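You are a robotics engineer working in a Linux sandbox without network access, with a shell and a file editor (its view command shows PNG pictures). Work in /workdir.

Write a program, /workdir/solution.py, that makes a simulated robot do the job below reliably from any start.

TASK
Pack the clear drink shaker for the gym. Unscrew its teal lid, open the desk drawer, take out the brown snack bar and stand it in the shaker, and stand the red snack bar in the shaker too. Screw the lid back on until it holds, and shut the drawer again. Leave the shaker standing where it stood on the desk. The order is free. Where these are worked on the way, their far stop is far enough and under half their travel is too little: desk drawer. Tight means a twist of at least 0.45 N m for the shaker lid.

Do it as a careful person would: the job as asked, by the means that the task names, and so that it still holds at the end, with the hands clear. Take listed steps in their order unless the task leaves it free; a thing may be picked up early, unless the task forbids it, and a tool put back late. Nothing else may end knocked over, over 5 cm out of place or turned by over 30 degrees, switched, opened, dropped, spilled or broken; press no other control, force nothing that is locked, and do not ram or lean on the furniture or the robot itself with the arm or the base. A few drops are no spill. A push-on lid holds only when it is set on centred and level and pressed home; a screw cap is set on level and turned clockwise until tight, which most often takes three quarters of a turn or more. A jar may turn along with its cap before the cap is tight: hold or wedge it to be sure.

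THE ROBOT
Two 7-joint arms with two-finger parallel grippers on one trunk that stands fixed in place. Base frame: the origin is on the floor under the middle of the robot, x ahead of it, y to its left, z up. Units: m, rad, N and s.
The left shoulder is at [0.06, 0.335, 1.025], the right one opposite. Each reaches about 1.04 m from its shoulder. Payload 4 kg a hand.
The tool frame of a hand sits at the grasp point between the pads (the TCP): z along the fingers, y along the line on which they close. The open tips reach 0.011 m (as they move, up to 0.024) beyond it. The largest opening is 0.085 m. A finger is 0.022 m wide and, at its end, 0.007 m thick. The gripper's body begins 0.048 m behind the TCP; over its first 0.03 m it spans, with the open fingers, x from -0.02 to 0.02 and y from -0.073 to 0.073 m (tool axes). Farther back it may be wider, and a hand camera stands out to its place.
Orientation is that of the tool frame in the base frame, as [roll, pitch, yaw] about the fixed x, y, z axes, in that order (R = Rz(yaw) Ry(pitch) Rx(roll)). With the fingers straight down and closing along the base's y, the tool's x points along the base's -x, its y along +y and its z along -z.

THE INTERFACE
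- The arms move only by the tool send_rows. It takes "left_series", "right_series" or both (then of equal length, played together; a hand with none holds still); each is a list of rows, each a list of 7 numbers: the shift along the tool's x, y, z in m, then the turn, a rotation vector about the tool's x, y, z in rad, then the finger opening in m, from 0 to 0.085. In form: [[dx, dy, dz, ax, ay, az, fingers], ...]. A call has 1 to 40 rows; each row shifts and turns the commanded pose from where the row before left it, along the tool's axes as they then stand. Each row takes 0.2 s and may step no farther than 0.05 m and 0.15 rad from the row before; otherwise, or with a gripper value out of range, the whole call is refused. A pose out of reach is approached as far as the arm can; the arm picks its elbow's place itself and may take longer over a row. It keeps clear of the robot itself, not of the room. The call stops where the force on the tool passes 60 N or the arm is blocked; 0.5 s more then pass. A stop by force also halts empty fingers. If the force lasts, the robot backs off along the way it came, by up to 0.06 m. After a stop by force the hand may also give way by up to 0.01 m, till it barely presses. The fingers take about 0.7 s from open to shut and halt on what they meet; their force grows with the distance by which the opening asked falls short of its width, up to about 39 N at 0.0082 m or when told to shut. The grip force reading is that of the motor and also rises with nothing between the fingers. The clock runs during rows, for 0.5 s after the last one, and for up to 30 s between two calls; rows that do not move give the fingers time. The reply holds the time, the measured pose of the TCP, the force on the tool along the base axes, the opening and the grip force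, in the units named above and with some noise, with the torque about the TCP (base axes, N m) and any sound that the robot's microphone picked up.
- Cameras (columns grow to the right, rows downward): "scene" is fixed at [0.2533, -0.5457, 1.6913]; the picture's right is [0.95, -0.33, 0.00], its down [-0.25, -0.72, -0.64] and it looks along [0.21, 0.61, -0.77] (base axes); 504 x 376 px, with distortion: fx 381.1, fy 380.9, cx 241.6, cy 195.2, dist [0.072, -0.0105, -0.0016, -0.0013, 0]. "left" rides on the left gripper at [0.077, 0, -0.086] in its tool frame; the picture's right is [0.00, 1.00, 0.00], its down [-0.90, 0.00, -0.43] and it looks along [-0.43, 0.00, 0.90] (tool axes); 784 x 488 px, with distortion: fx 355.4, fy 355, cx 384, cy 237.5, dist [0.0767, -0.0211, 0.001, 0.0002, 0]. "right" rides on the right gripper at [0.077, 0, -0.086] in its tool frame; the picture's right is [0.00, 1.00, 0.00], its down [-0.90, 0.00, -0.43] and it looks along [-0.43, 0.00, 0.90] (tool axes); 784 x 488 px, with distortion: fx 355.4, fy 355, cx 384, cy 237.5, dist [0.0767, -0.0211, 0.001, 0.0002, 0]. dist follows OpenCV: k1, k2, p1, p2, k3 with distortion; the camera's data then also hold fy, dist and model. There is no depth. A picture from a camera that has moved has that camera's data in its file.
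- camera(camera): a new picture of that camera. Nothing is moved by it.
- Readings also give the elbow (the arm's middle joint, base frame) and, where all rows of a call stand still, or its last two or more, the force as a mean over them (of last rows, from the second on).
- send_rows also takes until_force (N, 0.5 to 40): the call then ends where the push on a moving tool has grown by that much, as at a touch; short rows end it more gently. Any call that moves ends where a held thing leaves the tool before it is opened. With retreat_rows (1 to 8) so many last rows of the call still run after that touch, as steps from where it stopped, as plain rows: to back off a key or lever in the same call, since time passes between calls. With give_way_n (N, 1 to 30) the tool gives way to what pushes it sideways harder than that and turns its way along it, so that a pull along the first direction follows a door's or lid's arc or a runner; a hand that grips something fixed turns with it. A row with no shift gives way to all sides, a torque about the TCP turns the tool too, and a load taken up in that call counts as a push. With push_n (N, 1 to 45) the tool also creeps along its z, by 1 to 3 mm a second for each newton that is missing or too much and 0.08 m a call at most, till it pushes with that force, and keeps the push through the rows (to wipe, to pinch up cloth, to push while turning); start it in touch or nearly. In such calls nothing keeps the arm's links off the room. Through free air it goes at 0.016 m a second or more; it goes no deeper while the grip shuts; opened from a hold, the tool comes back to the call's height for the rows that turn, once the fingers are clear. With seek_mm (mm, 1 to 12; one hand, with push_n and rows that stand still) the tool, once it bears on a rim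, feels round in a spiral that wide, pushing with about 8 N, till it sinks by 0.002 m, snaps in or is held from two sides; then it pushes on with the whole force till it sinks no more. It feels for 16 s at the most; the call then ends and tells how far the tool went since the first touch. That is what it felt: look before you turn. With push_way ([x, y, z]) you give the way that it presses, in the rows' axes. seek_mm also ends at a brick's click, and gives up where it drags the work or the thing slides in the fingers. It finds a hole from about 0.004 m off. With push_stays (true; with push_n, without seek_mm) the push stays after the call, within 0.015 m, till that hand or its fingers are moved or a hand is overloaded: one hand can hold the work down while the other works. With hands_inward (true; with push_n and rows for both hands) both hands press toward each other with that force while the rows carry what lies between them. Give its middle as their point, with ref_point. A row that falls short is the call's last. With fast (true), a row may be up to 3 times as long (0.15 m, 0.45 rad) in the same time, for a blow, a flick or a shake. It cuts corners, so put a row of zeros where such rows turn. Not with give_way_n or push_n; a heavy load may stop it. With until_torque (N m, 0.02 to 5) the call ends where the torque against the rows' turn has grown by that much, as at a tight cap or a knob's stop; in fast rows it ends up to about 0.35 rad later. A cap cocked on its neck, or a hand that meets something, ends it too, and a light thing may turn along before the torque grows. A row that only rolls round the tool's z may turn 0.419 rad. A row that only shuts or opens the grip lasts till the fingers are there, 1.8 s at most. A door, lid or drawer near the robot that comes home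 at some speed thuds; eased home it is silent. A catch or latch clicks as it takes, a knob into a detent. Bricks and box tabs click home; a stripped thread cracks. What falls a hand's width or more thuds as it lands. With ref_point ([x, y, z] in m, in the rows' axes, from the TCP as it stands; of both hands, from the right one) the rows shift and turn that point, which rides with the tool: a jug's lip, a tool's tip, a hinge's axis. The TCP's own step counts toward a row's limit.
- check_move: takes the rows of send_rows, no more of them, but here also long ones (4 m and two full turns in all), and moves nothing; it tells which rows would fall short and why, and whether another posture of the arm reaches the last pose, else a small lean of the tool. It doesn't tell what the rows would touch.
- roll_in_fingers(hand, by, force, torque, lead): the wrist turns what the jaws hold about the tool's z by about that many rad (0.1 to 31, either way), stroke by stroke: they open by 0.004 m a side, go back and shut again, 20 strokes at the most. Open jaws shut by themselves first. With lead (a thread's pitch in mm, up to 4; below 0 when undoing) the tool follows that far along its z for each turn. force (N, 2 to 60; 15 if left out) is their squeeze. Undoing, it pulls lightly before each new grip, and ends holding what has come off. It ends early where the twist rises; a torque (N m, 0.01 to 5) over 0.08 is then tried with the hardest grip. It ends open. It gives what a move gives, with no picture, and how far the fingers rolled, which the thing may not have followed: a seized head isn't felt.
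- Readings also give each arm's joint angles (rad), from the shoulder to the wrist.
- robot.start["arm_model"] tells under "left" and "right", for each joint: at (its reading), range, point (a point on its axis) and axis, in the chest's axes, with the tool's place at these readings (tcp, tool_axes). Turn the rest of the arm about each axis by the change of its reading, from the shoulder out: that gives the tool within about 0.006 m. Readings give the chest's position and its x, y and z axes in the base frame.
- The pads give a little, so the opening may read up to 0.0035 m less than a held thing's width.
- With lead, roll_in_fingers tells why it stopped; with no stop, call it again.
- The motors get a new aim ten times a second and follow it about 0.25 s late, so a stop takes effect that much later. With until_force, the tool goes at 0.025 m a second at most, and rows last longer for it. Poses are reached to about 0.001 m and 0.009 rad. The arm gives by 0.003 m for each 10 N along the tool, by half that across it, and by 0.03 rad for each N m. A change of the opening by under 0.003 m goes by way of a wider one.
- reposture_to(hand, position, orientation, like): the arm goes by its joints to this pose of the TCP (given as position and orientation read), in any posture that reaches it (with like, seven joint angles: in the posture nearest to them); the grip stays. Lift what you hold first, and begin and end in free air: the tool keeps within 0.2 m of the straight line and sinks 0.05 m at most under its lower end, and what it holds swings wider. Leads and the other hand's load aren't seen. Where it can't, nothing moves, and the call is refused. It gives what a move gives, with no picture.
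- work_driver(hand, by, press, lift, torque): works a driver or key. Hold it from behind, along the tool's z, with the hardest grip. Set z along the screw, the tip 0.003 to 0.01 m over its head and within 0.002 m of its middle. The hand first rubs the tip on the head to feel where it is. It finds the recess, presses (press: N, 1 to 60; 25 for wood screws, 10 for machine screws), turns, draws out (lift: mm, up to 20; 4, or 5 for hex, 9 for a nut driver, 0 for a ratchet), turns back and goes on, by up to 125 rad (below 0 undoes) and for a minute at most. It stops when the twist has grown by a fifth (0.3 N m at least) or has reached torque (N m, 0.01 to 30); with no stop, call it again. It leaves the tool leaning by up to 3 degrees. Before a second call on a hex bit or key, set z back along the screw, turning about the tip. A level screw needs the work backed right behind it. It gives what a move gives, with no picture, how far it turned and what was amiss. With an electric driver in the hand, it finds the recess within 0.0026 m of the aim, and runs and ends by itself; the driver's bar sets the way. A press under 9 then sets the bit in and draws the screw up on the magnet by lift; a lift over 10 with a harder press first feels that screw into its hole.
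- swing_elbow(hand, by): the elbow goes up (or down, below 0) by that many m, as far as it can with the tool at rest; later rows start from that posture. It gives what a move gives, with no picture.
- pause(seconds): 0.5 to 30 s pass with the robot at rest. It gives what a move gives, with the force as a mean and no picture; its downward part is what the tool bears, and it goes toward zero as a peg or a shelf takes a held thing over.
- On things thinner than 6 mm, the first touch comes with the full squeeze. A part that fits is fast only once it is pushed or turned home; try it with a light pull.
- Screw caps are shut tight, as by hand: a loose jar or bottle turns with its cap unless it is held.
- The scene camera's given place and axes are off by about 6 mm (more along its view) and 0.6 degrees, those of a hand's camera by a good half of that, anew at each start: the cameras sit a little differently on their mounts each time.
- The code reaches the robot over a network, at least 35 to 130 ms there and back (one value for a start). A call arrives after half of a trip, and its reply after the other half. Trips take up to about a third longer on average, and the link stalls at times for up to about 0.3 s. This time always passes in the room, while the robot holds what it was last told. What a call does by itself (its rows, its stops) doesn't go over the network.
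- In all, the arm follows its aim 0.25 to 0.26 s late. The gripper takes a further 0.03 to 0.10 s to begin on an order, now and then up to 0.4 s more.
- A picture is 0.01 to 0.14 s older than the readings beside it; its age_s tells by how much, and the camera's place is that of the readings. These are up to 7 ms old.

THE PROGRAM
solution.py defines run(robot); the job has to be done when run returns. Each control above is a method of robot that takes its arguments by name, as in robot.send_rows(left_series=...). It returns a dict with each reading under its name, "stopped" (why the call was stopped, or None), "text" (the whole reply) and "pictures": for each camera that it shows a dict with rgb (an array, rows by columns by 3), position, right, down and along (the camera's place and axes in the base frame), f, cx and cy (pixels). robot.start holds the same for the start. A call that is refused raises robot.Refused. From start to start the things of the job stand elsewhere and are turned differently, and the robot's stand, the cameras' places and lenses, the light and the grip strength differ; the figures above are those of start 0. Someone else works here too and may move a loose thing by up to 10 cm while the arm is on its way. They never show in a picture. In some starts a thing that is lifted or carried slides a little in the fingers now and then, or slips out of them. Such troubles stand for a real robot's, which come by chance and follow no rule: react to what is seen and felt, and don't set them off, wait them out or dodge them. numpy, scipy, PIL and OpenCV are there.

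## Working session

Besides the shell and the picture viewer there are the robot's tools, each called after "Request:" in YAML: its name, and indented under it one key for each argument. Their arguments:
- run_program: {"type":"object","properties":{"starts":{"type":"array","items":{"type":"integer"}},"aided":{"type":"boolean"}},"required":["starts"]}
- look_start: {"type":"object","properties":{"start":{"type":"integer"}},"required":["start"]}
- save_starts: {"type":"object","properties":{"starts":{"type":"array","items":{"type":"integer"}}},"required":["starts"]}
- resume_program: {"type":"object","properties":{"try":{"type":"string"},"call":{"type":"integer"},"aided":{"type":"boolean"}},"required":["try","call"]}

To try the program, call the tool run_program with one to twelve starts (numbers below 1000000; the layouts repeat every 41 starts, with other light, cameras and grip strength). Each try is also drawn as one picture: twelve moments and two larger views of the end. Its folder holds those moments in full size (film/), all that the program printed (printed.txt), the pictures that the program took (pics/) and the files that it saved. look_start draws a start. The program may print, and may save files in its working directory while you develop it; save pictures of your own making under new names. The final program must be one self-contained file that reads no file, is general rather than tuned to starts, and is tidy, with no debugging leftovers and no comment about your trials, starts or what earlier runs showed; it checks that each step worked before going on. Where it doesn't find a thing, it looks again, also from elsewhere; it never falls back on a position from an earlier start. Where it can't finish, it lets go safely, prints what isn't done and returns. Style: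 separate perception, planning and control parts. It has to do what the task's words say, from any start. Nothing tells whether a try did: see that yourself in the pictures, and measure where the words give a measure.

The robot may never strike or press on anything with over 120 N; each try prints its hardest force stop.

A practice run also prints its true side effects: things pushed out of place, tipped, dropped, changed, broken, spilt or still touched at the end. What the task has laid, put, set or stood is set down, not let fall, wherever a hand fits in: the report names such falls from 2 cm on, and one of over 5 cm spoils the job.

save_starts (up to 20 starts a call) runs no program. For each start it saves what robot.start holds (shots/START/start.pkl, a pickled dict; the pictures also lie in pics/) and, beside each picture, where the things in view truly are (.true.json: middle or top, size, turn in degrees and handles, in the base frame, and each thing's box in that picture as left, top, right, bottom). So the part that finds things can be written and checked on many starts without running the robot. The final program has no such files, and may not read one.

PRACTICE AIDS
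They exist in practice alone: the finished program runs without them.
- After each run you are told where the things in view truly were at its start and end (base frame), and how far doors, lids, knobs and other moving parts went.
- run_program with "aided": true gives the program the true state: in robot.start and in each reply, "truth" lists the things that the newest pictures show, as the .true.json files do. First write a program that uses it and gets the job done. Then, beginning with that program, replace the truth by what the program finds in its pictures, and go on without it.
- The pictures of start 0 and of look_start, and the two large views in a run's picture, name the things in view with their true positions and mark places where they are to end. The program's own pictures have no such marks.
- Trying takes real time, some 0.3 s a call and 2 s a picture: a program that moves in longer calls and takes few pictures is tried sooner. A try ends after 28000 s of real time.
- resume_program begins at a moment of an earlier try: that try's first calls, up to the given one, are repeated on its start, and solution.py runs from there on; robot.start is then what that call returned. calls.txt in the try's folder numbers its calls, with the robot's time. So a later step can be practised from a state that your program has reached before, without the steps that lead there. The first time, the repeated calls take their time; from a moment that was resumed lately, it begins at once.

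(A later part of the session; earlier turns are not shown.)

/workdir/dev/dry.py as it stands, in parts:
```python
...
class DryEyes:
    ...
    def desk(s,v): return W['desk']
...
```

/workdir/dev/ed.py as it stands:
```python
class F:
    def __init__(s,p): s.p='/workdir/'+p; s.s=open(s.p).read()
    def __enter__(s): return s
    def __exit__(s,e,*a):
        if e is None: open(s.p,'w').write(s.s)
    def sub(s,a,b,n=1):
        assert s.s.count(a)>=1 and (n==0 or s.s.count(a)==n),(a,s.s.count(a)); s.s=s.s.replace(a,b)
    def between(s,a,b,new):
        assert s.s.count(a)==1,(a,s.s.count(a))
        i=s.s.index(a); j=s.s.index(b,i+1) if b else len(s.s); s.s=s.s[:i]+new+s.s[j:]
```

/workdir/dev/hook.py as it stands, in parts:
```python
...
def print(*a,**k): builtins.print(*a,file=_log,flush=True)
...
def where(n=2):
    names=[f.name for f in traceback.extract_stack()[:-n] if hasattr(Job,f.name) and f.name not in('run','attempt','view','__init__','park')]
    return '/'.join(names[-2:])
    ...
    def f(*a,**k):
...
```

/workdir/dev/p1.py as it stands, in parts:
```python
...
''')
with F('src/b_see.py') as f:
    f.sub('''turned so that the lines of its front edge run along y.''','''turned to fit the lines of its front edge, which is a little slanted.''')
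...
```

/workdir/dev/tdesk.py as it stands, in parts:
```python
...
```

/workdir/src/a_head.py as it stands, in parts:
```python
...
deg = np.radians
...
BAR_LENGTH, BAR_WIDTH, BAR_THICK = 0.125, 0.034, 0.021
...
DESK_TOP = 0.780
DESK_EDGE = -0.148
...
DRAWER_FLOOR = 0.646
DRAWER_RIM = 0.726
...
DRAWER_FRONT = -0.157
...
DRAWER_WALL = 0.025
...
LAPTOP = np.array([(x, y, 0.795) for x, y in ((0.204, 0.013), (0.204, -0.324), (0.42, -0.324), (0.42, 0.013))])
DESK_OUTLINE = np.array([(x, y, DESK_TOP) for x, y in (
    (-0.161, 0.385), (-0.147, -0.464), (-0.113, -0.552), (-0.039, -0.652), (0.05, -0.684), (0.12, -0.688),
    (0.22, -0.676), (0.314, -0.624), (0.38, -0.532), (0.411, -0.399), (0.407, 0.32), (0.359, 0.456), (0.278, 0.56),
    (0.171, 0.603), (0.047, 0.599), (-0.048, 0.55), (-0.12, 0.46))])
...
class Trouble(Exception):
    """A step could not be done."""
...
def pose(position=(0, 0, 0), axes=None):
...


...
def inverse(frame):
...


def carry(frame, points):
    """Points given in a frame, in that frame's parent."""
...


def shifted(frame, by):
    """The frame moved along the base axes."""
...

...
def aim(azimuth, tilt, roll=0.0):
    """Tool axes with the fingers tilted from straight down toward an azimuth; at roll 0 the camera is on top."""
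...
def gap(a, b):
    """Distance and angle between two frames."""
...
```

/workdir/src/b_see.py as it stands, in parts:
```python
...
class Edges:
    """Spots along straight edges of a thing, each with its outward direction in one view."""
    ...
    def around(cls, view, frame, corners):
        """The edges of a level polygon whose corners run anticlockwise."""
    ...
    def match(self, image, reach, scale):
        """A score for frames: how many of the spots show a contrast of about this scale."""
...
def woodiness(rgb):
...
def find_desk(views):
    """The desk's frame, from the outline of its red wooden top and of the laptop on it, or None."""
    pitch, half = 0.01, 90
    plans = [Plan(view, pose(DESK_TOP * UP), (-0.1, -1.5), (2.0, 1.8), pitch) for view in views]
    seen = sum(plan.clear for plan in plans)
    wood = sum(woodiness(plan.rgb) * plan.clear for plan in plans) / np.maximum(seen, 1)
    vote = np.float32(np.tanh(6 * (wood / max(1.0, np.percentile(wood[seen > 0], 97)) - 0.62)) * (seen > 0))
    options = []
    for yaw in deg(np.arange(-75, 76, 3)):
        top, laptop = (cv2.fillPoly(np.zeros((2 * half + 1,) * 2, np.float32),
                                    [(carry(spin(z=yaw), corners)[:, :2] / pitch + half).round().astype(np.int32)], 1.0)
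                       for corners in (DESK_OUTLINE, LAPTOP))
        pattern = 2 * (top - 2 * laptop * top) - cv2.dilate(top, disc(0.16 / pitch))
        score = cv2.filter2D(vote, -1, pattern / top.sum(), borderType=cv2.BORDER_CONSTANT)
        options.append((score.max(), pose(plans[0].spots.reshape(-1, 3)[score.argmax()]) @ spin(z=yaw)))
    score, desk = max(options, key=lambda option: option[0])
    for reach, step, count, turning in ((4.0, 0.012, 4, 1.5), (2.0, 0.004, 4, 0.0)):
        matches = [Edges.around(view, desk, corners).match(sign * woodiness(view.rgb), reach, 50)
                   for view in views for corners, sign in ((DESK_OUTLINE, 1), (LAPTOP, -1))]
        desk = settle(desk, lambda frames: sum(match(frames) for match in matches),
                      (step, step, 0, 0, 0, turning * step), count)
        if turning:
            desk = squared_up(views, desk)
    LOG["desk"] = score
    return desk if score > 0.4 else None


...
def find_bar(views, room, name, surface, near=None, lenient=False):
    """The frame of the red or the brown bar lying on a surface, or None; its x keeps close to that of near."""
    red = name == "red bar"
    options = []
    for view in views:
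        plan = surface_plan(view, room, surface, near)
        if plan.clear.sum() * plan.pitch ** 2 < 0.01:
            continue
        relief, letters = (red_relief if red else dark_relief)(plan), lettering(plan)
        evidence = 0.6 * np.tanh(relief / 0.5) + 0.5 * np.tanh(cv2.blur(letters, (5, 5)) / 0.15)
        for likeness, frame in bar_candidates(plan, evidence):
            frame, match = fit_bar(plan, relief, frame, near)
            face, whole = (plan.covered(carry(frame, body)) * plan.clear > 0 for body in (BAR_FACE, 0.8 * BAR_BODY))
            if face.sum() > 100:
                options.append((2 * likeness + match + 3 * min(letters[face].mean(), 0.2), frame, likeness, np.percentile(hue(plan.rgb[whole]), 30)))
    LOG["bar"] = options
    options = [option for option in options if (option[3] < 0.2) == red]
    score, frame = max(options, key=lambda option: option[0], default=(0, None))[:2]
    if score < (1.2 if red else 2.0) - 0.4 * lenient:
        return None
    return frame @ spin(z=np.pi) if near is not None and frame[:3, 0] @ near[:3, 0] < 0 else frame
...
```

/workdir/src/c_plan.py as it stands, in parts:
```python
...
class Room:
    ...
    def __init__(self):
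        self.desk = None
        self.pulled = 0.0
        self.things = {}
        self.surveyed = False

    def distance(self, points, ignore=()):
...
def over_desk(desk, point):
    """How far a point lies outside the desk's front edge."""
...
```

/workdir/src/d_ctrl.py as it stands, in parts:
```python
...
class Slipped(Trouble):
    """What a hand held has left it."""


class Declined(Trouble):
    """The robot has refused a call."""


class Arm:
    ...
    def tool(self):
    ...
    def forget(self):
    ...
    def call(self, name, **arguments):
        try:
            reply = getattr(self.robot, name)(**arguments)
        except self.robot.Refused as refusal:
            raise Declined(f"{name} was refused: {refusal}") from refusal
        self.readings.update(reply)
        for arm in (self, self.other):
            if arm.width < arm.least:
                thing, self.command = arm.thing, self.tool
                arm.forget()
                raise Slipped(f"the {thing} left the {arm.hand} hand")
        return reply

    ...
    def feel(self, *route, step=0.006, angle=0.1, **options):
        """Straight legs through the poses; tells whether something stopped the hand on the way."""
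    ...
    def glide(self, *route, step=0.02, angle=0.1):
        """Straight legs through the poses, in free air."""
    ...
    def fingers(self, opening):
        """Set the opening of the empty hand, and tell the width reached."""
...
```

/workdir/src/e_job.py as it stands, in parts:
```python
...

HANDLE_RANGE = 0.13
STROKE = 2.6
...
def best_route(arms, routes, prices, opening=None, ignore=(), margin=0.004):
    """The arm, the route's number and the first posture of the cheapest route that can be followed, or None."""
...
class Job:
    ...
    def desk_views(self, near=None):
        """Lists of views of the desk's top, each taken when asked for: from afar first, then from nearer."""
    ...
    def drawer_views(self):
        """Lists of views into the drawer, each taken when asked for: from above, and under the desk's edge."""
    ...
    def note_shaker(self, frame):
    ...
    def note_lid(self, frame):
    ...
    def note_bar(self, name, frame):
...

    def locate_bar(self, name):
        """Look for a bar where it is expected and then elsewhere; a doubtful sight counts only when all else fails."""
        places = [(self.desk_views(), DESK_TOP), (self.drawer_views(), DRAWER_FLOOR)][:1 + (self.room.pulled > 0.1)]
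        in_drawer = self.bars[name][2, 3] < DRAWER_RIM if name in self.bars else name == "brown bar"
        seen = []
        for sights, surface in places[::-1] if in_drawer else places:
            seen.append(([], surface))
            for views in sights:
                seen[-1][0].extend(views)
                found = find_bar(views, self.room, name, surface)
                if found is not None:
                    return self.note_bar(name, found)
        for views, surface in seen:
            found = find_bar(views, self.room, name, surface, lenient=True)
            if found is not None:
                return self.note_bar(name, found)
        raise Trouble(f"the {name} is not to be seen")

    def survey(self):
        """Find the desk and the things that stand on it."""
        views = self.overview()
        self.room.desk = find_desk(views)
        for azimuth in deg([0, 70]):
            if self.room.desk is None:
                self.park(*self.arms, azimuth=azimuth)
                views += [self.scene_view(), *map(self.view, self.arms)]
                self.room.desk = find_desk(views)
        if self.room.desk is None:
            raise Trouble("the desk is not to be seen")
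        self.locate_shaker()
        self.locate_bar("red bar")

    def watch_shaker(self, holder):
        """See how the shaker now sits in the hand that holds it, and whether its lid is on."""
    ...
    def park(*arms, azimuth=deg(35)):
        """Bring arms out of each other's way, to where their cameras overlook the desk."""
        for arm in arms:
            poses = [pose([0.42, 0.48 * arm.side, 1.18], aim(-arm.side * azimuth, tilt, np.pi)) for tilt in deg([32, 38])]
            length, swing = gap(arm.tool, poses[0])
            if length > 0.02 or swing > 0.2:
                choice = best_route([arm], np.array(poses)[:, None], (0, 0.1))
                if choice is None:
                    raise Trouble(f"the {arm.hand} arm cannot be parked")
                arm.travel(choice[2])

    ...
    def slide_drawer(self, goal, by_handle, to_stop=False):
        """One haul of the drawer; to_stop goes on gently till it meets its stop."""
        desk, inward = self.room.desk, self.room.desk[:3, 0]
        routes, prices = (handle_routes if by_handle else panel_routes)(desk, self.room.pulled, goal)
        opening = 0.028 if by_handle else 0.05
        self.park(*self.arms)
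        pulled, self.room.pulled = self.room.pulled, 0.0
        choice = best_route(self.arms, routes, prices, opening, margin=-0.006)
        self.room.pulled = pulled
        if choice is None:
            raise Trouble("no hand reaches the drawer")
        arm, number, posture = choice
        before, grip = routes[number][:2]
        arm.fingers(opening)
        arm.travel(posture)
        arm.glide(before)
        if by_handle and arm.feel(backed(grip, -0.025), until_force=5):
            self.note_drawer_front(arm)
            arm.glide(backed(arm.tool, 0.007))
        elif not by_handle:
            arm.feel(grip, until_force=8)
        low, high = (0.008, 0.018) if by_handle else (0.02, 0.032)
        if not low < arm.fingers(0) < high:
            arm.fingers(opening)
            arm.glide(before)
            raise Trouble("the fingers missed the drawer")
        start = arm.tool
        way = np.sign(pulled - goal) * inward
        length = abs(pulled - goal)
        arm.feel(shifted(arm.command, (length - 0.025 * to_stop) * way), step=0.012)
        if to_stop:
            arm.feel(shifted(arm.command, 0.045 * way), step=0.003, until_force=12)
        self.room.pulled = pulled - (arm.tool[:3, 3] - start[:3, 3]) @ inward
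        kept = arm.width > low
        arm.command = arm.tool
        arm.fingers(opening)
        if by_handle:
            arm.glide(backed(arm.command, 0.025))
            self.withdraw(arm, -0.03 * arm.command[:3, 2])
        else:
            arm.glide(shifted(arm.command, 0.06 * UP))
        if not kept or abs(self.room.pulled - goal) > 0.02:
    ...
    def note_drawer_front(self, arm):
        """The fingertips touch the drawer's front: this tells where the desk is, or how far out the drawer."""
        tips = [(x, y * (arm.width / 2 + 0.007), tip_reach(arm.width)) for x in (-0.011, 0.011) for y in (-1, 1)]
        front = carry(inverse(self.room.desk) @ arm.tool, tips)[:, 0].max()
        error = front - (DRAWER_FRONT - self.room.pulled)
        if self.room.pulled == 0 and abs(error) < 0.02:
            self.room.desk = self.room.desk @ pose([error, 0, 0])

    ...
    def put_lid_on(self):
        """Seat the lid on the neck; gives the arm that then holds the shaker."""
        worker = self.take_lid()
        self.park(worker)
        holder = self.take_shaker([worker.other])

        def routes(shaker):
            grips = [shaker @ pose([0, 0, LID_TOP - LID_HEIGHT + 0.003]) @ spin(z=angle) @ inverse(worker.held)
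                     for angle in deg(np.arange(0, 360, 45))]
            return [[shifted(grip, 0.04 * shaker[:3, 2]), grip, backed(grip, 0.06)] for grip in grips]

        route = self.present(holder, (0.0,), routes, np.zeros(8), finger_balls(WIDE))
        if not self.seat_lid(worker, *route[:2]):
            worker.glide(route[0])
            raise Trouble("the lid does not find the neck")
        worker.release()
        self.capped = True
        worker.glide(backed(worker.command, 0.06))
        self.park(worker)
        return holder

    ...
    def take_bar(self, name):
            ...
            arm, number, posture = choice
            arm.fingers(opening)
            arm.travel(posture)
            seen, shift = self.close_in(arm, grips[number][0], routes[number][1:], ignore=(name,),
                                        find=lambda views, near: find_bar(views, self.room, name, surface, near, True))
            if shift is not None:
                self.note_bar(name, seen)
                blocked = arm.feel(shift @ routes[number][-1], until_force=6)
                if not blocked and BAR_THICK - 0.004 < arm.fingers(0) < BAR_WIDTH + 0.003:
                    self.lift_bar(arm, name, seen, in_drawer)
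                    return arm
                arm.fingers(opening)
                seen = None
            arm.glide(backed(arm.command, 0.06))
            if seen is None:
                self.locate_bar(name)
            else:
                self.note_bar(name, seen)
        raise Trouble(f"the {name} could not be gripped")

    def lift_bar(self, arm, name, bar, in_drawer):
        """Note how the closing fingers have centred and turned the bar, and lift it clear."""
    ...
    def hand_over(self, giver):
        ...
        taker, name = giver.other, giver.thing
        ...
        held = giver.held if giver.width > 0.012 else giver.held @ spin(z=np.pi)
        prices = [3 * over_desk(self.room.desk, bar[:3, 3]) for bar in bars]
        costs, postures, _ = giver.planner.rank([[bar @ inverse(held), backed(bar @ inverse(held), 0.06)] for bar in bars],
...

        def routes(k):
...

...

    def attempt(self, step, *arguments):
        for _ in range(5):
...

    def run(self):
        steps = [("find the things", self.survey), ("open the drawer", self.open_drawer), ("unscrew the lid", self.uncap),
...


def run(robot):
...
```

View /workdir/pics/m2.png

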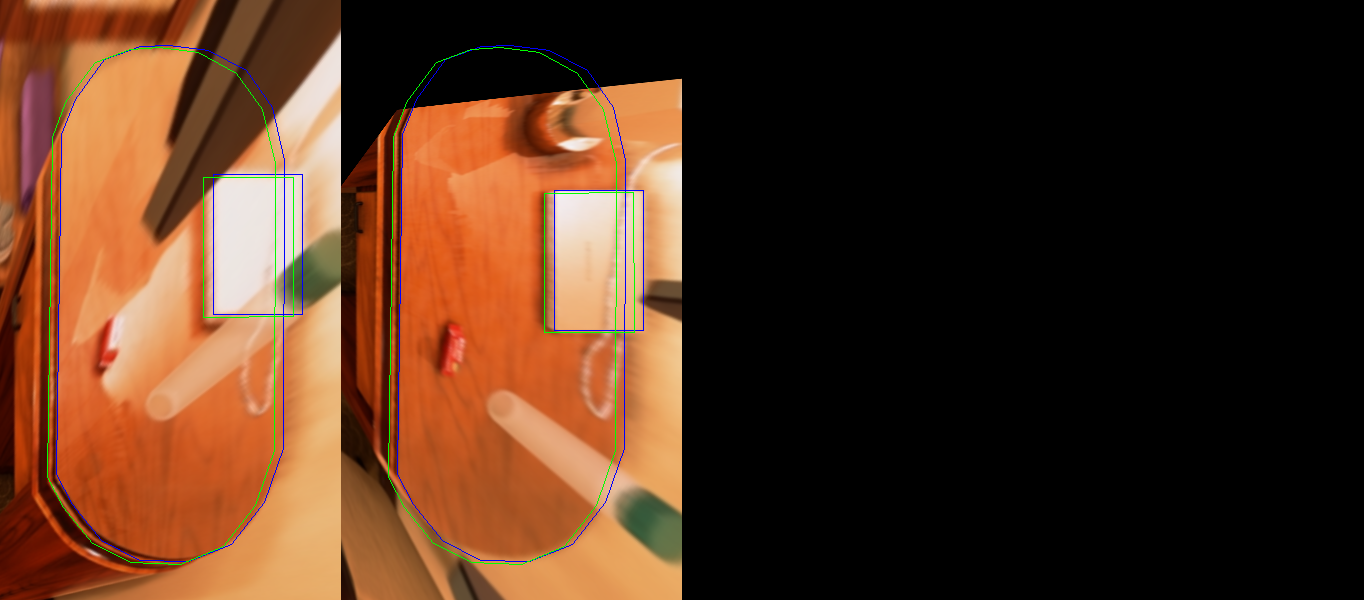

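View /workdir/pics/m3.png

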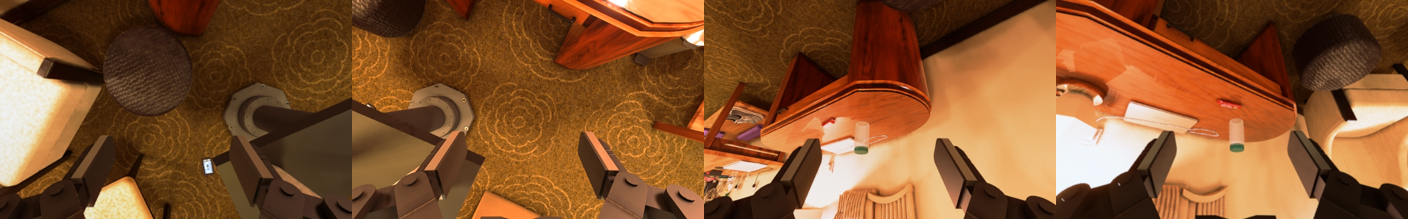

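```bash
cd /workdir/dev && cat > p2.py <<'EOF'
from ed import F
with F('src/b_see.py') as f:
    f.sub('''        matches = [Edges.around(view, desk, corners).match(sign * woodiness(view.rgb), reach, 50)
                   for view in views for corners, sign in ((DESK_OUTLINE, 1), (LAPTOP, -1))]''',
'''        matches = [Edges.around(view, desk, corners).match(image, reach, 50) for view in views
                   for corners, image in ((DESK_OUTLINE, woodiness(view.rgb)), (LAPTOP, view.rgb[..., 2].copy()))]''')
    f.sub('return desk if score > 0.4 else None','return desk if score > 0.55 else None')
EOF
python p2.py && cd .. && ./build && cd dev && for r in 022 023; do python tdesk.py $r | cut -d'|' -f1 | tr '\n' ';'; done
```

```text
42 desk 0.91 [1. 5.] -0.2 ;44 desk 0.96 [-6.  7.] -0.0 ;50 desk 0.90 [-2. -4.] 0.3 ;51 desk 0.96 [-3. -1.] -0.2 ;53 desk 0.97 [0. 9.] -0.2 ;54 desk 0.93 [ 1. -0.] 0.1 ;55 desk 0.89 [-1. -0.] 0.3 ;61 desk 0.73 [3. 5.] 0.2 ;62 desk 1.00 [ 4. -1.] -0.1 ;71 desk 1.06 [ 1. -6.] -0.1 ;78 desk 1.00 [-7.  0.] -0.0 ;80 desk 0.94 [-2. -1.] -0.1 ;45 desk 1.05 [-2.  2.] -0.1 ;83 desk 0.94 [-0. -2.] -0.1 ;
```

```bash
cd /workdir && grep -nE "bar \(|Trouble|==" runs/023_start83/log.txt | head -40 | cut -c1-150; echo; grep -hE "SLID" runs/0{17,18,19,20,21}_start*/log.txt runs/023_start45/log.txt | cut -c1-130 | head -40
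```

```text
1:== survey call 0 t 0.0
4:14   see find_bar survey/locate_bar (-1.9 -1.2 0.5) -2 deg [1.8  1.56] 
5:== open_drawer call 14 t 23.1
11:== uncap call 41 t 88.3
28:== pack red bar call 95 t 215.6
29:97   see find_bar take_bar/locate_bar (-2.9 -2.3 0.5) -2 deg [1.8  1.47] 
32:108 l pack/take_bar (848.4 -127.8 804.1) F [ 0.4  0.  -0.1] Mz -0.01 w 33.2 
33:108    MOVED snack bar (11.0 2.0 1.0) since 107 l send_rows pack/take_bar hand at 0.05
34:109    held l red bar (0.7 0.1 1.8) tilt 1 take_bar/lift_bar F [ 0.4  0.8 -1. ] [ 0.6  0.1 -0.3]
39:128    held r red bar (0.3 1.4 0.4) tilt 45 pack/hand_over F [0.7 0.4 1. ] [1.2 0.7 0.3]
45:153    SLID r red bar (2.5 1.1 3.3) tilt 148 pack/present F [-0.3  0.6 -0.7] [-0.2  0.4 -1.1]
51:== pack brown bar call 168 t 363.6
52:175   see find_bar take_bar/locate_bar (-1.6 -6.3 0.5) -10 deg [2.3  1.49] 
57:192 r pack/take_bar (723.1 -326.9 669.7) F [0.4 0.7 0.3] Mz -0.02 w 34.4 
58:193    held r brown bar (0.3 -2.8 1.4) tilt 0 take_bar/lift_bar F [ 0.3 -0.7 -0.1] [ 1.5  0.6 -0.8]
60:206    SLID r brown bar (1.2 -0.4 2.3) tilt 48 pack/hand_over F [-0.3 -0.6 -0.4] [0.1 0.7 0.4]
64:216    held l brown bar (1.4 -1.6 -0.1) tilt 48 pack/hand_over F [ 0.3 -0.1 -0.1] [-0.1  0.   0. ]
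68:234    held r brown bar (0.3 1.3 0.8) tilt 45 pack/hand_over F [0.4 0.7 0.1] [-0.4  0.2  0. ]
69:239    SLID r brown bar (9.8 1.0 2.5) tilt 90 pack F [ 0.1  0.  -0.3] [ 0.3 -1.4 -0.6]
78:Trouble: the brown bar does not go into the shaker.
82:271    SLID r brown bar (13.3 1.2 2.9) tilt 90 let_go F [-0.1 -0.8 -1.4] [0.3 0.2 0.5]
93:311   see find_bar take_bar/locate_bar (-221.9 130.4 0.5) 80 deg ERR [1.95 1.88] 
96:324 r pack/take_bar (728.9 -604.1 807.3) F [0.3 0.2 0.3] Mz 0.02 w 0.0 
106:356   see find_bar take_bar/locate_bar (-246.0 140.5 0.5) 82 deg ERR [1.94 1.81] 
109:369 r pack/take_bar (730.1 -616.5 807.7) F [-0.1  0.7 -0.6] Mz -0.01 w 0.1 
119:401   see find_bar take_bar/locate_bar (-243.6 141.5 0.5) 82 deg ERR [1.94 1.86] 
130:440   see find_bar take_bar/locate_bar (-238.4 138.7 0.5) 82 deg ERR [1.92 1.85] 
133:453 r pack/take_bar (729.3 -609.9 806.2) F [ 0.5 -0.4 -0.7] Mz 0.04 w 0.1 
143:485   see find_bar take_bar/locate_bar (-258.6 132.6 0.5) 80 deg ERR [1.91 1.89] 
148:500 r pack/take_bar (729.3 -616.7 807.8) F [-0.6  0.3  0.6] Mz 0.02 w 0.0 
158:532   see find_bar take_bar/locate_bar (-242.6 140.4 0.5) 82 deg ERR [1.93 1.86] 
169:571   see find_bar take_bar/locate_bar (-243.6 136.7 0.5) 81 deg ERR [1.92 1.85] 
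180:610   see find_bar take_bar/locate_bar (-240.0 140.5 0.5) 82 deg ERR [1.93 1.91] 
181:Trouble: the brown bar could not be gripped.
192:640   see find_bar take_bar/locate_bar (-246.7 138.5 0.5) 82 deg ERR [1.92 1.84] 
195:653 r pack/take_bar (730.1 -621.8 808.1) F [-0.7 -0.4 -1.3] Mz -0.05 w 0.1 
205:685   see find_bar take_bar/locate_bar (-247.4 141.1 0.5) 82 deg ERR [1.93 1.93] 
217:724   see find_bar take_bar/locate_bar (-255.1 135.4 0.5) 81 deg ERR [1.94 1.84] 
221:737 r pack/take_bar (729.3 -614.3 807.2) F [ 0.  -0.8 -0.4] Mz -0.00 w 0.0 
231:769   see find_bar take_bar/locate_bar (-259.8 134.0 0.5) 81 deg ERR [1.92 1.87] 

137    SLID r red bar (-42.8 1.6 20.5) tilt 21 lift_bar/withdraw
261    SLID l brown bar (-0.7 1.3 3.5) tilt 32 pack
110    SLID l shaker (2.1 0.0 -3.3) tilt 1 uncap/unscrew
115    SLID l shaker (5.2 -0.2 -2.9) tilt 7 uncap/unscrew
142    SLID l shaker (4.0 0.2 0.7) tilt 1 uncap/unscrew
143    SLID l shaker (4.3 0.3 7.0) tilt 25 let_go/park
172    SLID l shaker (-0.5 0.2 -2.5) tilt 0 pack/return_shaker F [-0.3 -0.4 -0.8] [-0.2  0.1  0.3]
145    SLID r shaker (-2.9 0.2 -2.1) tilt 58 pack/present F [ 0.1  0.  -1.8] [-0.3 -0.9 -0.3]
345    SLID r shaker (-2.8 0.3 0.2) tilt 3 cap/return_shaker F [ 0.2 -0.6  0.2] [-0.2  0.2 -0.6]
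60    SLID l shaker (-2.5 0.7 -0.7) tilt 2 uncap/present F [-0.8  0.4 -0.9] [0.7 0.2 0.4]
84    SLID l shaker (-9.5 0.4 -2.6) tilt 2 let_go/return_shaker F [ 0.1  0.7 -1.8] [-0.9 -0.8 -0.4]
188    SLID l brown bar (0.3 0.1 -2.8) tilt 27 let_go/put_down F [-0.8 -0.6 -0.1] [ 0.5 -0.2 -0.5]
259    SLID l brown bar (23.6 -0.6 9.5) tilt 48 pack/hand_over F [-0.1 -0.1 -0.2] [ 0.1 -0.4  0.2]
265    SLID l brown bar (25.1 -0.2 6.8) tilt 50 pack/hand_over F [ 0.7  0.7 -1.8] [-1.3 -0.9  0.4]
306    SLID r brown bar (-2.6 -1.5 0.0) tilt 45 pack/hand_over F [-0.8 -3.5 -0.3] [-0.7  3.8 -0.4]
371    SLID r lid (-2.2 -0.4 -1.1) tilt 1 put_lid_on/present F [ 0.2 -0.2 -0.2] [-0.5 -0.1 -3.7]
90    SLID l lid (-1.3 0.1 -4.0) tilt 1 let_go/put_down F [ 0.6 -0.2  0. ] [-0.7  0.4  0.8]
129    SLID l red bar (-3.6 1.0 1.6) tilt 62 pack/park F [ 0.7  0.2 -0.6] [ 0.  -0.3  0. ]
198    SLID l brown bar (-3.1 1.1 1.2) tilt 90 pack/take_shaker F [-0.8 -0.6 -0.9] [ 0.  -0.2  0.7]
250    SLID l shaker (-6.1 0.2 -2.5) tilt 4 put_lid_on/present F [ 0.5  0.  -2.4] [0.4 0.  0.4]
289    SLID l shaker (-9.3 0.1 -3.0) tilt 4 cap/screw_tight F [ 0.1  0.5 -2.3] [-0.6  0.1  0.5]
80    SLID l lid (-1.9 -0.8 -4.0) tilt 3 let_go/park F [0.1 0.6 0. ] [-0.6 -0.2 -0.1]
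92    SLID l lid (-0.5 0.0 -3.0) tilt 20 uncap/let_go F [ 0.4  1.1 -0.4] [-0.3  0.4 -1.2]
148    SLID r red bar (2.8 1.0 0.9) tilt 90 pack F [0.  0.4 0. ] [1.4 0.7 0.4]
175    SLID r red bar (6.6 0.7 2.5) tilt 32 pack/present F [0.  0.6 0. ] [-0.2  0.3 -1.3]
284    SLID r brown bar (3.4 1.0 0.3) tilt 66 pack F [ 0.1 -0.4 -0.6] [-0.5  0.1 -0.4]
459    SLID l lid (0.9 -0.3 -2.1) tilt 180 present/watch_shaker F [-0.2 -0.5 -0.2] [ 1.1  0.1 -1.7]
564    SLID r shaker (-6.4 0.1 -7.4) tilt 1 put_lid_on/present F [-0.8  0.4 -2.8] [-0.5  0.8 -0.2]
```

```bash
cd /workdir && sed -n 68,80p runs/023_start83/log.txt | cut -c1-170; sed -n 240,262p runs/023_start83/calls.txt | cut -c1-110; ls runs/023_start83 | grep -v '^v' ; ls runs/023_start83/pics | head -3; ls dev/*.py | tr '\n' ' '
```

```text
234    held r brown bar (0.3 1.3 0.8) tilt 45 pack/hand_over F [0.4 0.7 0.1] [-0.4  0.2  0. ]
239    SLID r brown bar (9.8 1.0 2.5) tilt 90 pack F [ 0.1  0.  -0.3] [ 0.3 -1.4 -0.6]
245   see find_shaker take_shaker/close_in (1.0 1.4 0.0) [1.   0.84 0.  ] 
247   see find_shaker take_shaker/close_in (1.4 1.5 0.0) [0.99 0.72 0.  ] 
250   see shaker_in_fingers take_shaker/grip_shaker (1.0 1.6 0.2) [1.   0.54] False
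251 l take_shaker/grip_shaker (992.8 -24.2 856.6) F [ 0.6 -0.8 -0.2] Mz -0.04 w 81.0 
252    held l shaker (-0.4 0.8 -0.2) tilt 0 take_shaker/grip_shaker F [ 1.  -0.7 -0.5] [ 0.3 -0.7 -1.3]
256   see shaker_in_fingers present/watch_shaker (0.7 0.5 0.7) [1.   0.54] False
257    held l shaker (0.3 -0.1 -0.3) tilt 58 pack F [-0.7 -0.2 -1.5] [-0.6  0.3 -0.6]
258 r pack (623.1 -271.4 1025.3) F [ 0.4  0.1 -0.8] Mz 0.02 w 2.8 row 8 (right): F
Trouble: the brown bar does not go into the shaker.
263   see shaker_in_fingers return_shaker/watch_shaker (0.6 1.0 0.4) [1.   0.38] False
264    held l shaker (0.2 0.3 0.4) tilt 0 let_go/return_shaker F [ 0.5  0.5 -2.9] [ 0.5 -0.4  0. ]
240 486.2 s send_rows
241 489.4 s reposture_to
242 492.5 s reposture_to
243 495.6 s reposture_to
244 496.4 s send_rows
245 496.4 s camera
246 498.4 s send_rows
247 498.5 s camera
248 499.7 s send_rows
249 503.5 s send_rows
250 503.6 s camera
251 505.5 s send_rows
252 507.6 s send_rows
253 514.5 s send_rows
254 516.9 s reposture_to
255 519.5 s reposture_to
256 519.6 s camera
257 521.0 s send_rows
258 523.4 s send_rows
259 524.7 s send_rows
260 527.3 s reposture_to
261 529.8 s reposture_to
262 533.3 s send_rows
calls.txt
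film
film.png
log.txt
pics
printed.txt
solution.py
000_left.json
000_left.png
000_right.json
dev/base.py dev/bv.py dev/cal.py dev/core.py dev/data.py dev/dbg.py dev/dry.py dev/e1.py dev/e10.py dev/e2.py dev/e3.py dev/e4.py dev/e5.py dev/e6.py dev/e7.py dev/e8.py dev/e9.py dev/ed.py dev/feat.py dev/hook.py dev/mont.py dev/p1.py dev/p2.py dev/ringfit.py dev/rv.py dev/stub.py dev/t1.py dev/t2.py dev/t3.py dev/tbar.py dev/tdesk.py dev/tsh.py dev/vb.py dev/wire.py dev/x1.py dev/x2.py dev/x3.py dev/x4.py 
```

```bash
cd /workdir/dev && cat > p3.py <<'EOF'
from ed import F
with F('src/d_ctrl.py') as f:
    f.sub('''    """What a hand held has left it."""
''','''    """What a hand held has left it."""

    def __init__(self, thing, hand, frame):
        super().__init__(f"the {thing} left the {hand} hand")
        self.thing, self.frame = thing, frame
''')
    f.sub('''                thing, self.command = arm.thing, self.tool
                arm.forget()
                raise Slipped(f"the {thing} left the {arm.hand} hand")''',
'''                slipped, self.command = Slipped(arm.thing, arm.hand, arm.tool @ arm.held), self.tool
                arm.forget()
                raise slipped''')
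with F('src/c_plan.py') as f:
    f.sub('''        self.things = {}
        self.surveyed''','''        self.things = {}
        self.decoys = []
        self.surveyed''')
with F('src/b_see.py') as f:
    f.sub('''            if face.sum() > 100:''','''            if face.sum() > 100 and all(gap(frame, decoy)[0] > 0.03 for decoy in room.decoys):''')
with F('src/e_job.py') as f:
    f.between('    def locate_bar(self, name):','    def survey(self):','''    def locate_bar(self, name):
        """Look for a bar where it is expected and then elsewhere; far from there a doubtful sight counts last."""
        last = self.bars.get(name)
        in_drawer = name == "brown bar" if last is None else last[2, 3] < DRAWER_RIM
        places = [(self.desk_views(None if in_drawer else last), DESK_TOP, None if in_drawer else last)]
        if self.room.pulled > 0.1:
            places.insert(0 if in_drawer else 1, (self.drawer_views(), DRAWER_FLOOR, None))
        seen = []
        for sights, surface, near in places:
            seen.append(([], surface))
            for views in sights:
                seen[-1][0].extend(views)
                found = None if near is None else find_bar(views, self.room, name, surface, near, lenient=True)
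                found = find_bar(views, self.room, name, surface) if found is None else found
                if found is not None:
                    return self.note_bar(name, found)
        for views, surface in seen:
            found = find_bar(views, self.room, name, surface, lenient=True)
            if found is not None:
                return self.note_bar(name, found)
        raise Trouble(f"the {name} is not to be seen")

    def note_fall(self, thing, frame):
        """Expect a thing that has left a hand right below where it was."""
        in_drawer = carry(inverse(self.room.desk), frame[:3, 3])[0] < DESK_EDGE
        if thing == "shaker":
            self.note_shaker(pose([*frame[:2, 3], DESK_TOP]))
        elif thing == "lid":
            self.note_lid(pose([*frame[:2, 3], DESK_TOP]))
        else:
            self.note_bar(thing, pose([*frame[:2, 3], (DRAWER_FLOOR if in_drawer else DESK_TOP) + BAR_THICK / 2]))

''')
    f.sub('''            poses = [pose([0.42, 0.48 * arm.side, 1.18], aim(-arm.side * azimuth, tilt, np.pi)) for tilt in deg([32, 38])]
            length, swing = gap(arm.tool, poses[0])
            if length > 0.02 or swing > 0.2:
                choice = best_route([arm], np.array(poses)[:, None], (0, 0.1))''',
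'''            ways = ((0, 0), (0, 90), (0, 180), (0, -90)) if arm.thing in BARS else ((32, 180), (38, 180))
            poses = [pose([0.42, 0.48 * arm.side, 1.18], aim(-arm.side * azimuth, *way)) for way in deg(ways)]
            if not any(np.less(gap(arm.tool, place), (0.02, 0.05)).all() for place in poses):
                choice = best_route([arm], np.array(poses)[:, None], 0.1 * np.arange(len(poses)))''')
    f.sub('''to where their cameras overlook the desk."""''','''to where their cameras overlook the desk; a bar is let hang."""''')
    f.sub('HANDLE_RANGE = 0.13','BARS = ("red bar", "brown bar")\nHANDLE_RANGE = 0.13')
    # drawer
    f.sub('opening = 0.028 if by_handle else 0.05','opening = 0.028 if by_handle else 0.066')
    f.between('''        start = arm.tool
        way = np.sign''','''        kept = arm.width''','''        if not by_handle:
            self.room.pulled = DRAWER_FRONT + DRAWER_WALL / 2 - carry(inverse(desk), carry(arm.tool, [0, 0, 0.012]))[0]
        start, way, length = arm.tool, np.sign(pulled - goal) * inward, abs(self.room.pulled - goal)
        arm.feel(shifted(arm.command, max(0.0, length - 0.03 * to_stop) * way), step=0.012)
        stopped = to_stop and arm.feel(shifted(arm.command, 0.055 * way), step=0.003, until_force=12)
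        self.room.pulled -= (arm.tool[:3, 3] - start[:3, 3]) @ inward
        if stopped and abs(self.room.pulled - goal) < 0.012:
            self.room.pulled = goal
''')
    f.sub('''        if self.room.pulled == 0 and abs(error) < 0.02:
            self.room.desk = self.room.desk @ pose([error, 0, 0])''','''        if self.room.pulled == 0 and abs(error) < 0.025:
            self.room.desk = self.room.desk @ pose([error, 0, 0])
        elif abs(error) < 0.03:
            self.room.pulled -= error''')
    f.sub('''                if not blocked and BAR_THICK - 0.004 < arm.fingers(0) < BAR_WIDTH + 0.003:
                    self.lift_bar(arm, name, seen, in_drawer)
                    return arm
''','''                if not blocked and BAR_THICK - 0.004 < arm.fingers(0) < BAR_WIDTH + 0.003:
                    self.lift_bar(arm, name, seen, in_drawer)
                    return arm
                if arm.width < 0.001:
                    self.room.decoys.append(seen)
''')
    f.sub('''        prices = [3 * over_desk(self.room.desk, bar[:3, 3]) for bar in bars]''',
          '''        prices = [3 * over_desk(self.room.desk, bar[:3, 3]) + abs(bar[2, 1]) for bar in bars]''')
    f.sub('''        worker.glide(route[0])
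        if not worker.feel(route[1], until_force=6):''','''        worker.glide(route[0])
        worker.view()
        if not worker.feel(route[1], until_force=6):''')
    f.between('    def attempt(self, step','    def run(self):','''    def succeeds(self, step, *arguments):
        try:
            step(*arguments)
        except Trouble as trouble:
            print(f"Trouble: {trouble}.")
            if isinstance(trouble, Slipped):
                self.note_fall(trouble.thing, trouble.frame)
            return False
        return True

    def attempt(self, step, *arguments):
        for _ in range(5):
            if self.succeeds(step, *arguments):
                return True
            if not self.succeeds(self.let_go):
                self.succeeds(self.let_go)
        return False

''')
with F('dev/hook.py') as f:
    f.sub("not in('run','attempt',","not in('run','attempt','succeeds',")
EOF
python p3.py && cd .. && ./build && echo ok
```

```text
ok
```

Request:
run_program:
  starts: [21,22,23,24,25,26]
  aided: true

```text
start 21: the program ran to its end; ended at 871 s after 383 calls; force stops 0; side effects: none; picture: runs/024_start21/film.png
truly, at the start (base frame, m): drink shaker middle [0.902, 0.203, 0.864], turned -143.0 degrees; desk drawer middle [0.745, 0.109, 0.661], slid to 0.0 (shut 0.0, open 0.3); snack bar middle [0.795, -0.013, 0.79], turned 118.0 degrees
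truly, at the end (base frame, m): drink shaker middle [0.905, 0.205, 0.864], turned -142.0 degrees; desk drawer middle [0.745, 0.109, 0.661], slid to 0.0 (shut 0.0, open 0.3); snack bar middle [0.906, 0.218, 0.844], turned -100.0 degrees; snack bar middle [0.905, 0.196, 0.844], turned -102.0 degrees
truly, parts that move: desk drawer slides from 0 (shut) to 300 (open) mm: 0 at the start, 0 to 300 on the way, 0 at the end; laptop lid turns from 0 (shut) to 125 (open) degrees: -0 at the start, -0 to -0 on the way, -0 at the end; desk lamp switch slides from 0 (shut) to 4 (open) mm: -0 at the start, -0 to -0 on the way, -0 at the end

start 22: the program ran to its end; ended at 1322 s after 617 calls; force stops 0; side effects: none; picture: runs/024_start22/film.png
truly, at the start (base frame, m): drink shaker middle [0.729, 0.191, 0.864], turned -175.0 degrees; desk drawer middle [0.845, 0.109, 0.661], slid to 0.0 (shut 0.0, open 0.3); snack bar middle [0.939, 0.111, 0.79], turned 148.0 degrees; shaker lid middle [0.729, 0.191, 0.941], turned -175.0 degrees
truly, at the end (base frame, m): drink shaker middle [0.73, 0.191, 0.864], turned -176.0 degrees; desk drawer middle [0.845, 0.109, 0.661], slid to 0.0 (shut 0.0, open 0.3); snack bar middle [0.742, 0.197, 0.845], turned 33.0 degrees; snack bar middle [0.724, 0.184, 0.844], turned -141.0 degrees
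truly, parts that move: desk drawer slides from 0 (shut) to 300 (open) mm: 0 at the start, 0 to 300 on the way, 0 at the end; laptop lid turns from 0 (shut) to 125 (open) degrees: -0 at the start, -0 to -0 on the way, -0 at the end; desk lamp switch slides from 0 (shut) to 4 (open) mm: -0 at the start, -0 to -0 on the way, -0 at the end

start 23: the program ran to its end; ended at 963 s after 433 calls; force stops 0; side effects: none; picture: runs/024_start23/film.png
truly, at the start (base frame, m): drink shaker middle [0.852, 0.231, 0.864], turned 82.0 degrees; desk drawer middle [0.795, -0.041, 0.661], slid to 0.0 (shut 0.0, open 0.3); snack bar middle [0.928, -0.184, 0.79], turned 59.0 degrees
truly, at the end (base frame, m): drink shaker middle [0.858, 0.231, 0.864], turned 67.0 degrees; desk drawer middle [0.795, -0.041, 0.661], slid to 0.0 (shut 0.0, open 0.3); snack bar middle [0.876, 0.233, 0.847], turned -62.0 degrees; snack bar middle [0.854, 0.242, 0.845], turned -55.0 degrees
truly, parts that move: desk drawer slides from 0 (shut) to 300 (open) mm: 0 at the start, 0 to 300 on the way, 0 at the end; desk lamp switch slides from 0 (shut) to 4 (open) mm: -0 at the start, -0 to -0 on the way, -0 at the end; laptop lid turns from 0 (shut) to 125 (open) degrees: -0 at the start, -0 to -0 on the way, -0 at the end

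start 24: the program ran to its end; ended at 797 s after 355 calls; force stops 0; side effects: none; picture: runs/024_start24/film.png
truly, at the start (base frame, m): drink shaker middle [0.852, 0.344, 0.864], turned 70.0 degrees; desk drawer middle [0.945, 0.109, 0.661], slid to 0.0 (shut 0.0, open 0.3); snack bar middle [0.831, -0.01, 0.79], turned 99.0 degrees
truly, at the end (base frame, m): drink shaker middle [0.856, 0.34, 0.864], turned 66.0 degrees; desk drawer middle [0.945, 0.109, 0.661], slid to 0.0 (shut 0.0, open 0.3); snack bar middle [0.858, 0.351, 0.842], turned 69.0 degrees; snack bar middle [0.852, 0.33, 0.843], turned -113.0 degrees
truly, parts that move: desk drawer slides from 0 (shut) to 300 (open) mm: 0 at the start, 0 to 300 on the way, 0 at the end; desk lamp switch slides from 0 (shut) to 4 (open) mm: -0 at the start, -0 to -0 on the way, -0 at the end; laptop lid turns from 0 (shut) to 125 (open) degrees: -0 at the start, -0 to -0 on the way, -0 at the end

start 25: the program ran to its end; ended at 797 s after 365 calls; force stops 0; side effects: none; picture: runs/024_start25/film.png
truly, at the start (base frame, m): drink shaker middle [0.791, 0.27, 0.864], turned 176.0 degrees; desk drawer middle [0.895, 0.059, 0.661], slid to 0.0 (shut 0.0, open 0.3); snack bar middle [0.802, -0.25, 0.79], turned 59.0 degrees
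truly, at the end (base frame, m): drink shaker middle [0.795, 0.269, 0.864], turned 172.0 degrees; desk drawer middle [0.895, 0.059, 0.661], slid to 0.0 (shut 0.0, open 0.3); snack bar middle [0.797, 0.257, 0.844], turned 108.0 degrees; snack bar middle [0.791, 0.277, 0.844], turned -70.0 degrees
truly, parts that move: desk drawer slides from 0 (shut) to 300 (open) mm: 0 at the start, 0 to 300 on the way, 0 at the end; laptop lid turns from 0 (shut) to 125 (open) degrees: -0 at the start, -0 to -0 on the way, -0 at the end; desk lamp switch slides from 0 (shut) to 4 (open) mm: -0 at the start, -0 to -0 on the way, -0 at the end

start 26: the program ran to its end; ended at 832 s after 352 calls; force stops 0; side effects: none; picture: runs/024_start26/film.png
truly, at the start (base frame, m): drink shaker middle [0.888, 0.156, 0.864], turned -7.0 degrees; desk drawer middle [0.945, 0.059, 0.661], slid to 0.0 (shut 0.0, open 0.3); snack bar middle [0.854, 0.013, 0.79], turned -155.0 degrees
truly, at the end (base frame, m): drink shaker middle [0.886, 0.157, 0.864], turned 2.0 degrees; desk drawer middle [0.945, 0.059, 0.661], slid to -0.0 (shut 0.0, open 0.3); snack bar middle [0.897, 0.148, 0.845], turned -59.0 degrees; snack bar middle [0.883, 0.164, 0.845], turned 119.0 degrees
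truly, parts that move: desk drawer slides from 0 (shut) to 300 (open) mm: 0 at the start, 0 to 300 on the way, -0 at the end; laptop lid turns from 0 (shut) to 125 (open) degrees: -0 at the start, -0 to -0 on the way, -0 at the end; desk lamp switch slides from 0 (shut) to 4 (open) mm: -0 at the start, -0 to -0 on the way, -0 at the end
```

```bash
cd /workdir && dev/sm 024 150
```

```text
## 024_start21
107   see find_bar take_bar/close_in (-14.6 -0.0 0.5) -1 deg ERR [2.49 1.65] 
All done.
## 024_start22
Trouble: the fingers missed the drawer.
Trouble: the fingers missed the drawer.
Trouble: the fingers missed the drawer.
Trouble: the fingers missed the drawer.
Trouble: the shaker could not be gripped.
402   see find_bar take_bar/close_in (-2.7 12.3 0.5) 3 deg ERR [2.18 1.39] 
404   see find_bar take_bar/close_in (-1.2 11.3 0.5) -4 deg ERR [2.11 1.46] 
406   see find_bar take_bar/close_in (-2.3 12.2 0.5) 3 deg ERR [2.19 1.31] 
408   see find_bar take_bar/close_in (-2.2 12.0 0.5) 4 deg ERR [2.15 1.31] 
411    MOVED snack bar (-1.0 12.0 0.0) since 410 r send_rows pack/take_bar hand at 0.04
   !! from left [-0.52  0.2   0.19  1.43  1.68 -0.38  1.57] to [-0.31  0.41  0.02  1.11  1.09  0.35  1.58] other 0.336 room 0.066 z [1.39 1.43 1.39] x
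534 !! put_lid_on/present reposture_to was refused: it found no way there; nothing moved | 
   !! from left [ 0.32  0.63  1.37  1.14  1.98 -0.39  0.06] to [-0.11  0.62 -0.15  0.8   0.5   1.09  1.58] other 0.243 room 0.057 z [1.4 1.4 1.2] xy [
536 !! put_lid_on/present reposture_to was refused: it found no way there; nothing moved | 
   !! from left [ 0.33  0.83  1.14  0.82  1.62 -0.52 -0.27] to [0.25 0.81 0.77 0.8  1.08 0.19 0.38] other 0.200 room 0.054 z [1.33 1.39 1.38] xy [0.94
539 !! put_lid_on/present reposture_to was refused: it found no way there; nothing moved | 
   !! from left [ 0.39  1.05  1.65  0.8   1.77 -0.29 -1.04] to [0.16 0.78 0.38 0.78 0.54 0.91 1.05] other 0.144 room 0.054 z [1.38 1.38 1.18] xy [0.85
541 !! put_lid_on/present reposture_to was refused: it found no way there; nothing moved | 
   !! from left [ 0.42  1.13  1.79  0.8   2.12 -1.06 -1.47] to [ 0.08  0.76 -0.    0.76  0.    1.63  1.71] other 0.084 room 0.054 z [1.17 1.32 1.04] x
543 !! put_lid_on/present reposture_to was refused: it found no way there; nothing moved | 
All done.
## 024_start23
58    SLID l shaker (-36.7 -0.0 0.3) tilt 1 uncap/present F [-1.  -0.2 -1. ] [ 0.7  0.3 -0.3]
Trouble: the fingers missed the lid.
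Trouble: the left hand fell short of its goal.
74    SLID l shaker (-31.1 0.3 -2.4) tilt 0 let_go/return_shaker F [-0.8 -0.7  1.6] [ 0.1 -0.5  0.4]
Trouble: the left hand fell short of its goal.
Trouble: the left hand still holds the shaker.
Trouble: the left hand fell short of its goal.
Trouble: the left hand fell short of its goal.
Trouble: the left hand still holds the shaker.
83    SLID l shaker (-14.7 0.9 -6.0) tilt 0 let_go/return_shaker F [-2.1  0.5 27.9] [-0.3  0.4  0.3]
85   see shaker_in_fingers return_shaker/watch_shaker (5.7 -0.7 2.8) ERR [1.   0.56] True
141    SLID r lid (-1.5 0.1 -7.0) tilt 32 uncap/let_go F [ 0.9 -0.2 -0.2] [0. 0. 0.]
208    SLID l red bar (-1.2 -1.2 3.6) tilt 120 pack/present F [0.4 0.3 0.1] [-0.3 -0.4 -1.1]
All done.
## 024_start24
116    MOVED snack bar (8.0 1.0 1.0) since 115 l send_rows pack/take_bar hand at 0.04
All done.
## 024_start25
285   see find_shaker take_shaker/close_in (8.1 -4.7 0.0) ERR [ 0.75  0.57 -0.  ] 
All done.
## 024_start26
162    SLID l red bar (-2.3 -1.4 2.3) tilt 147 pack/present F [-0.2 -0.6 -0.7] [ 0.   0.7 -1.1]
167    SLID l red bar (-1.9 -2.0 6.0) tilt 143 pack F [ 0.5 -0.4 -0.3] [-0.6  0.1 -0.9]
Trouble: the fingers missed the lid.
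Trouble: no hand reaches the lid.
Trouble: no hand reaches the lid.
Trouble: no hand reaches the lid.
Trouble: no hand reaches the lid.
   cpu 10 s shut_drawer/slide_drawer
Not done: screw the lid on.
```

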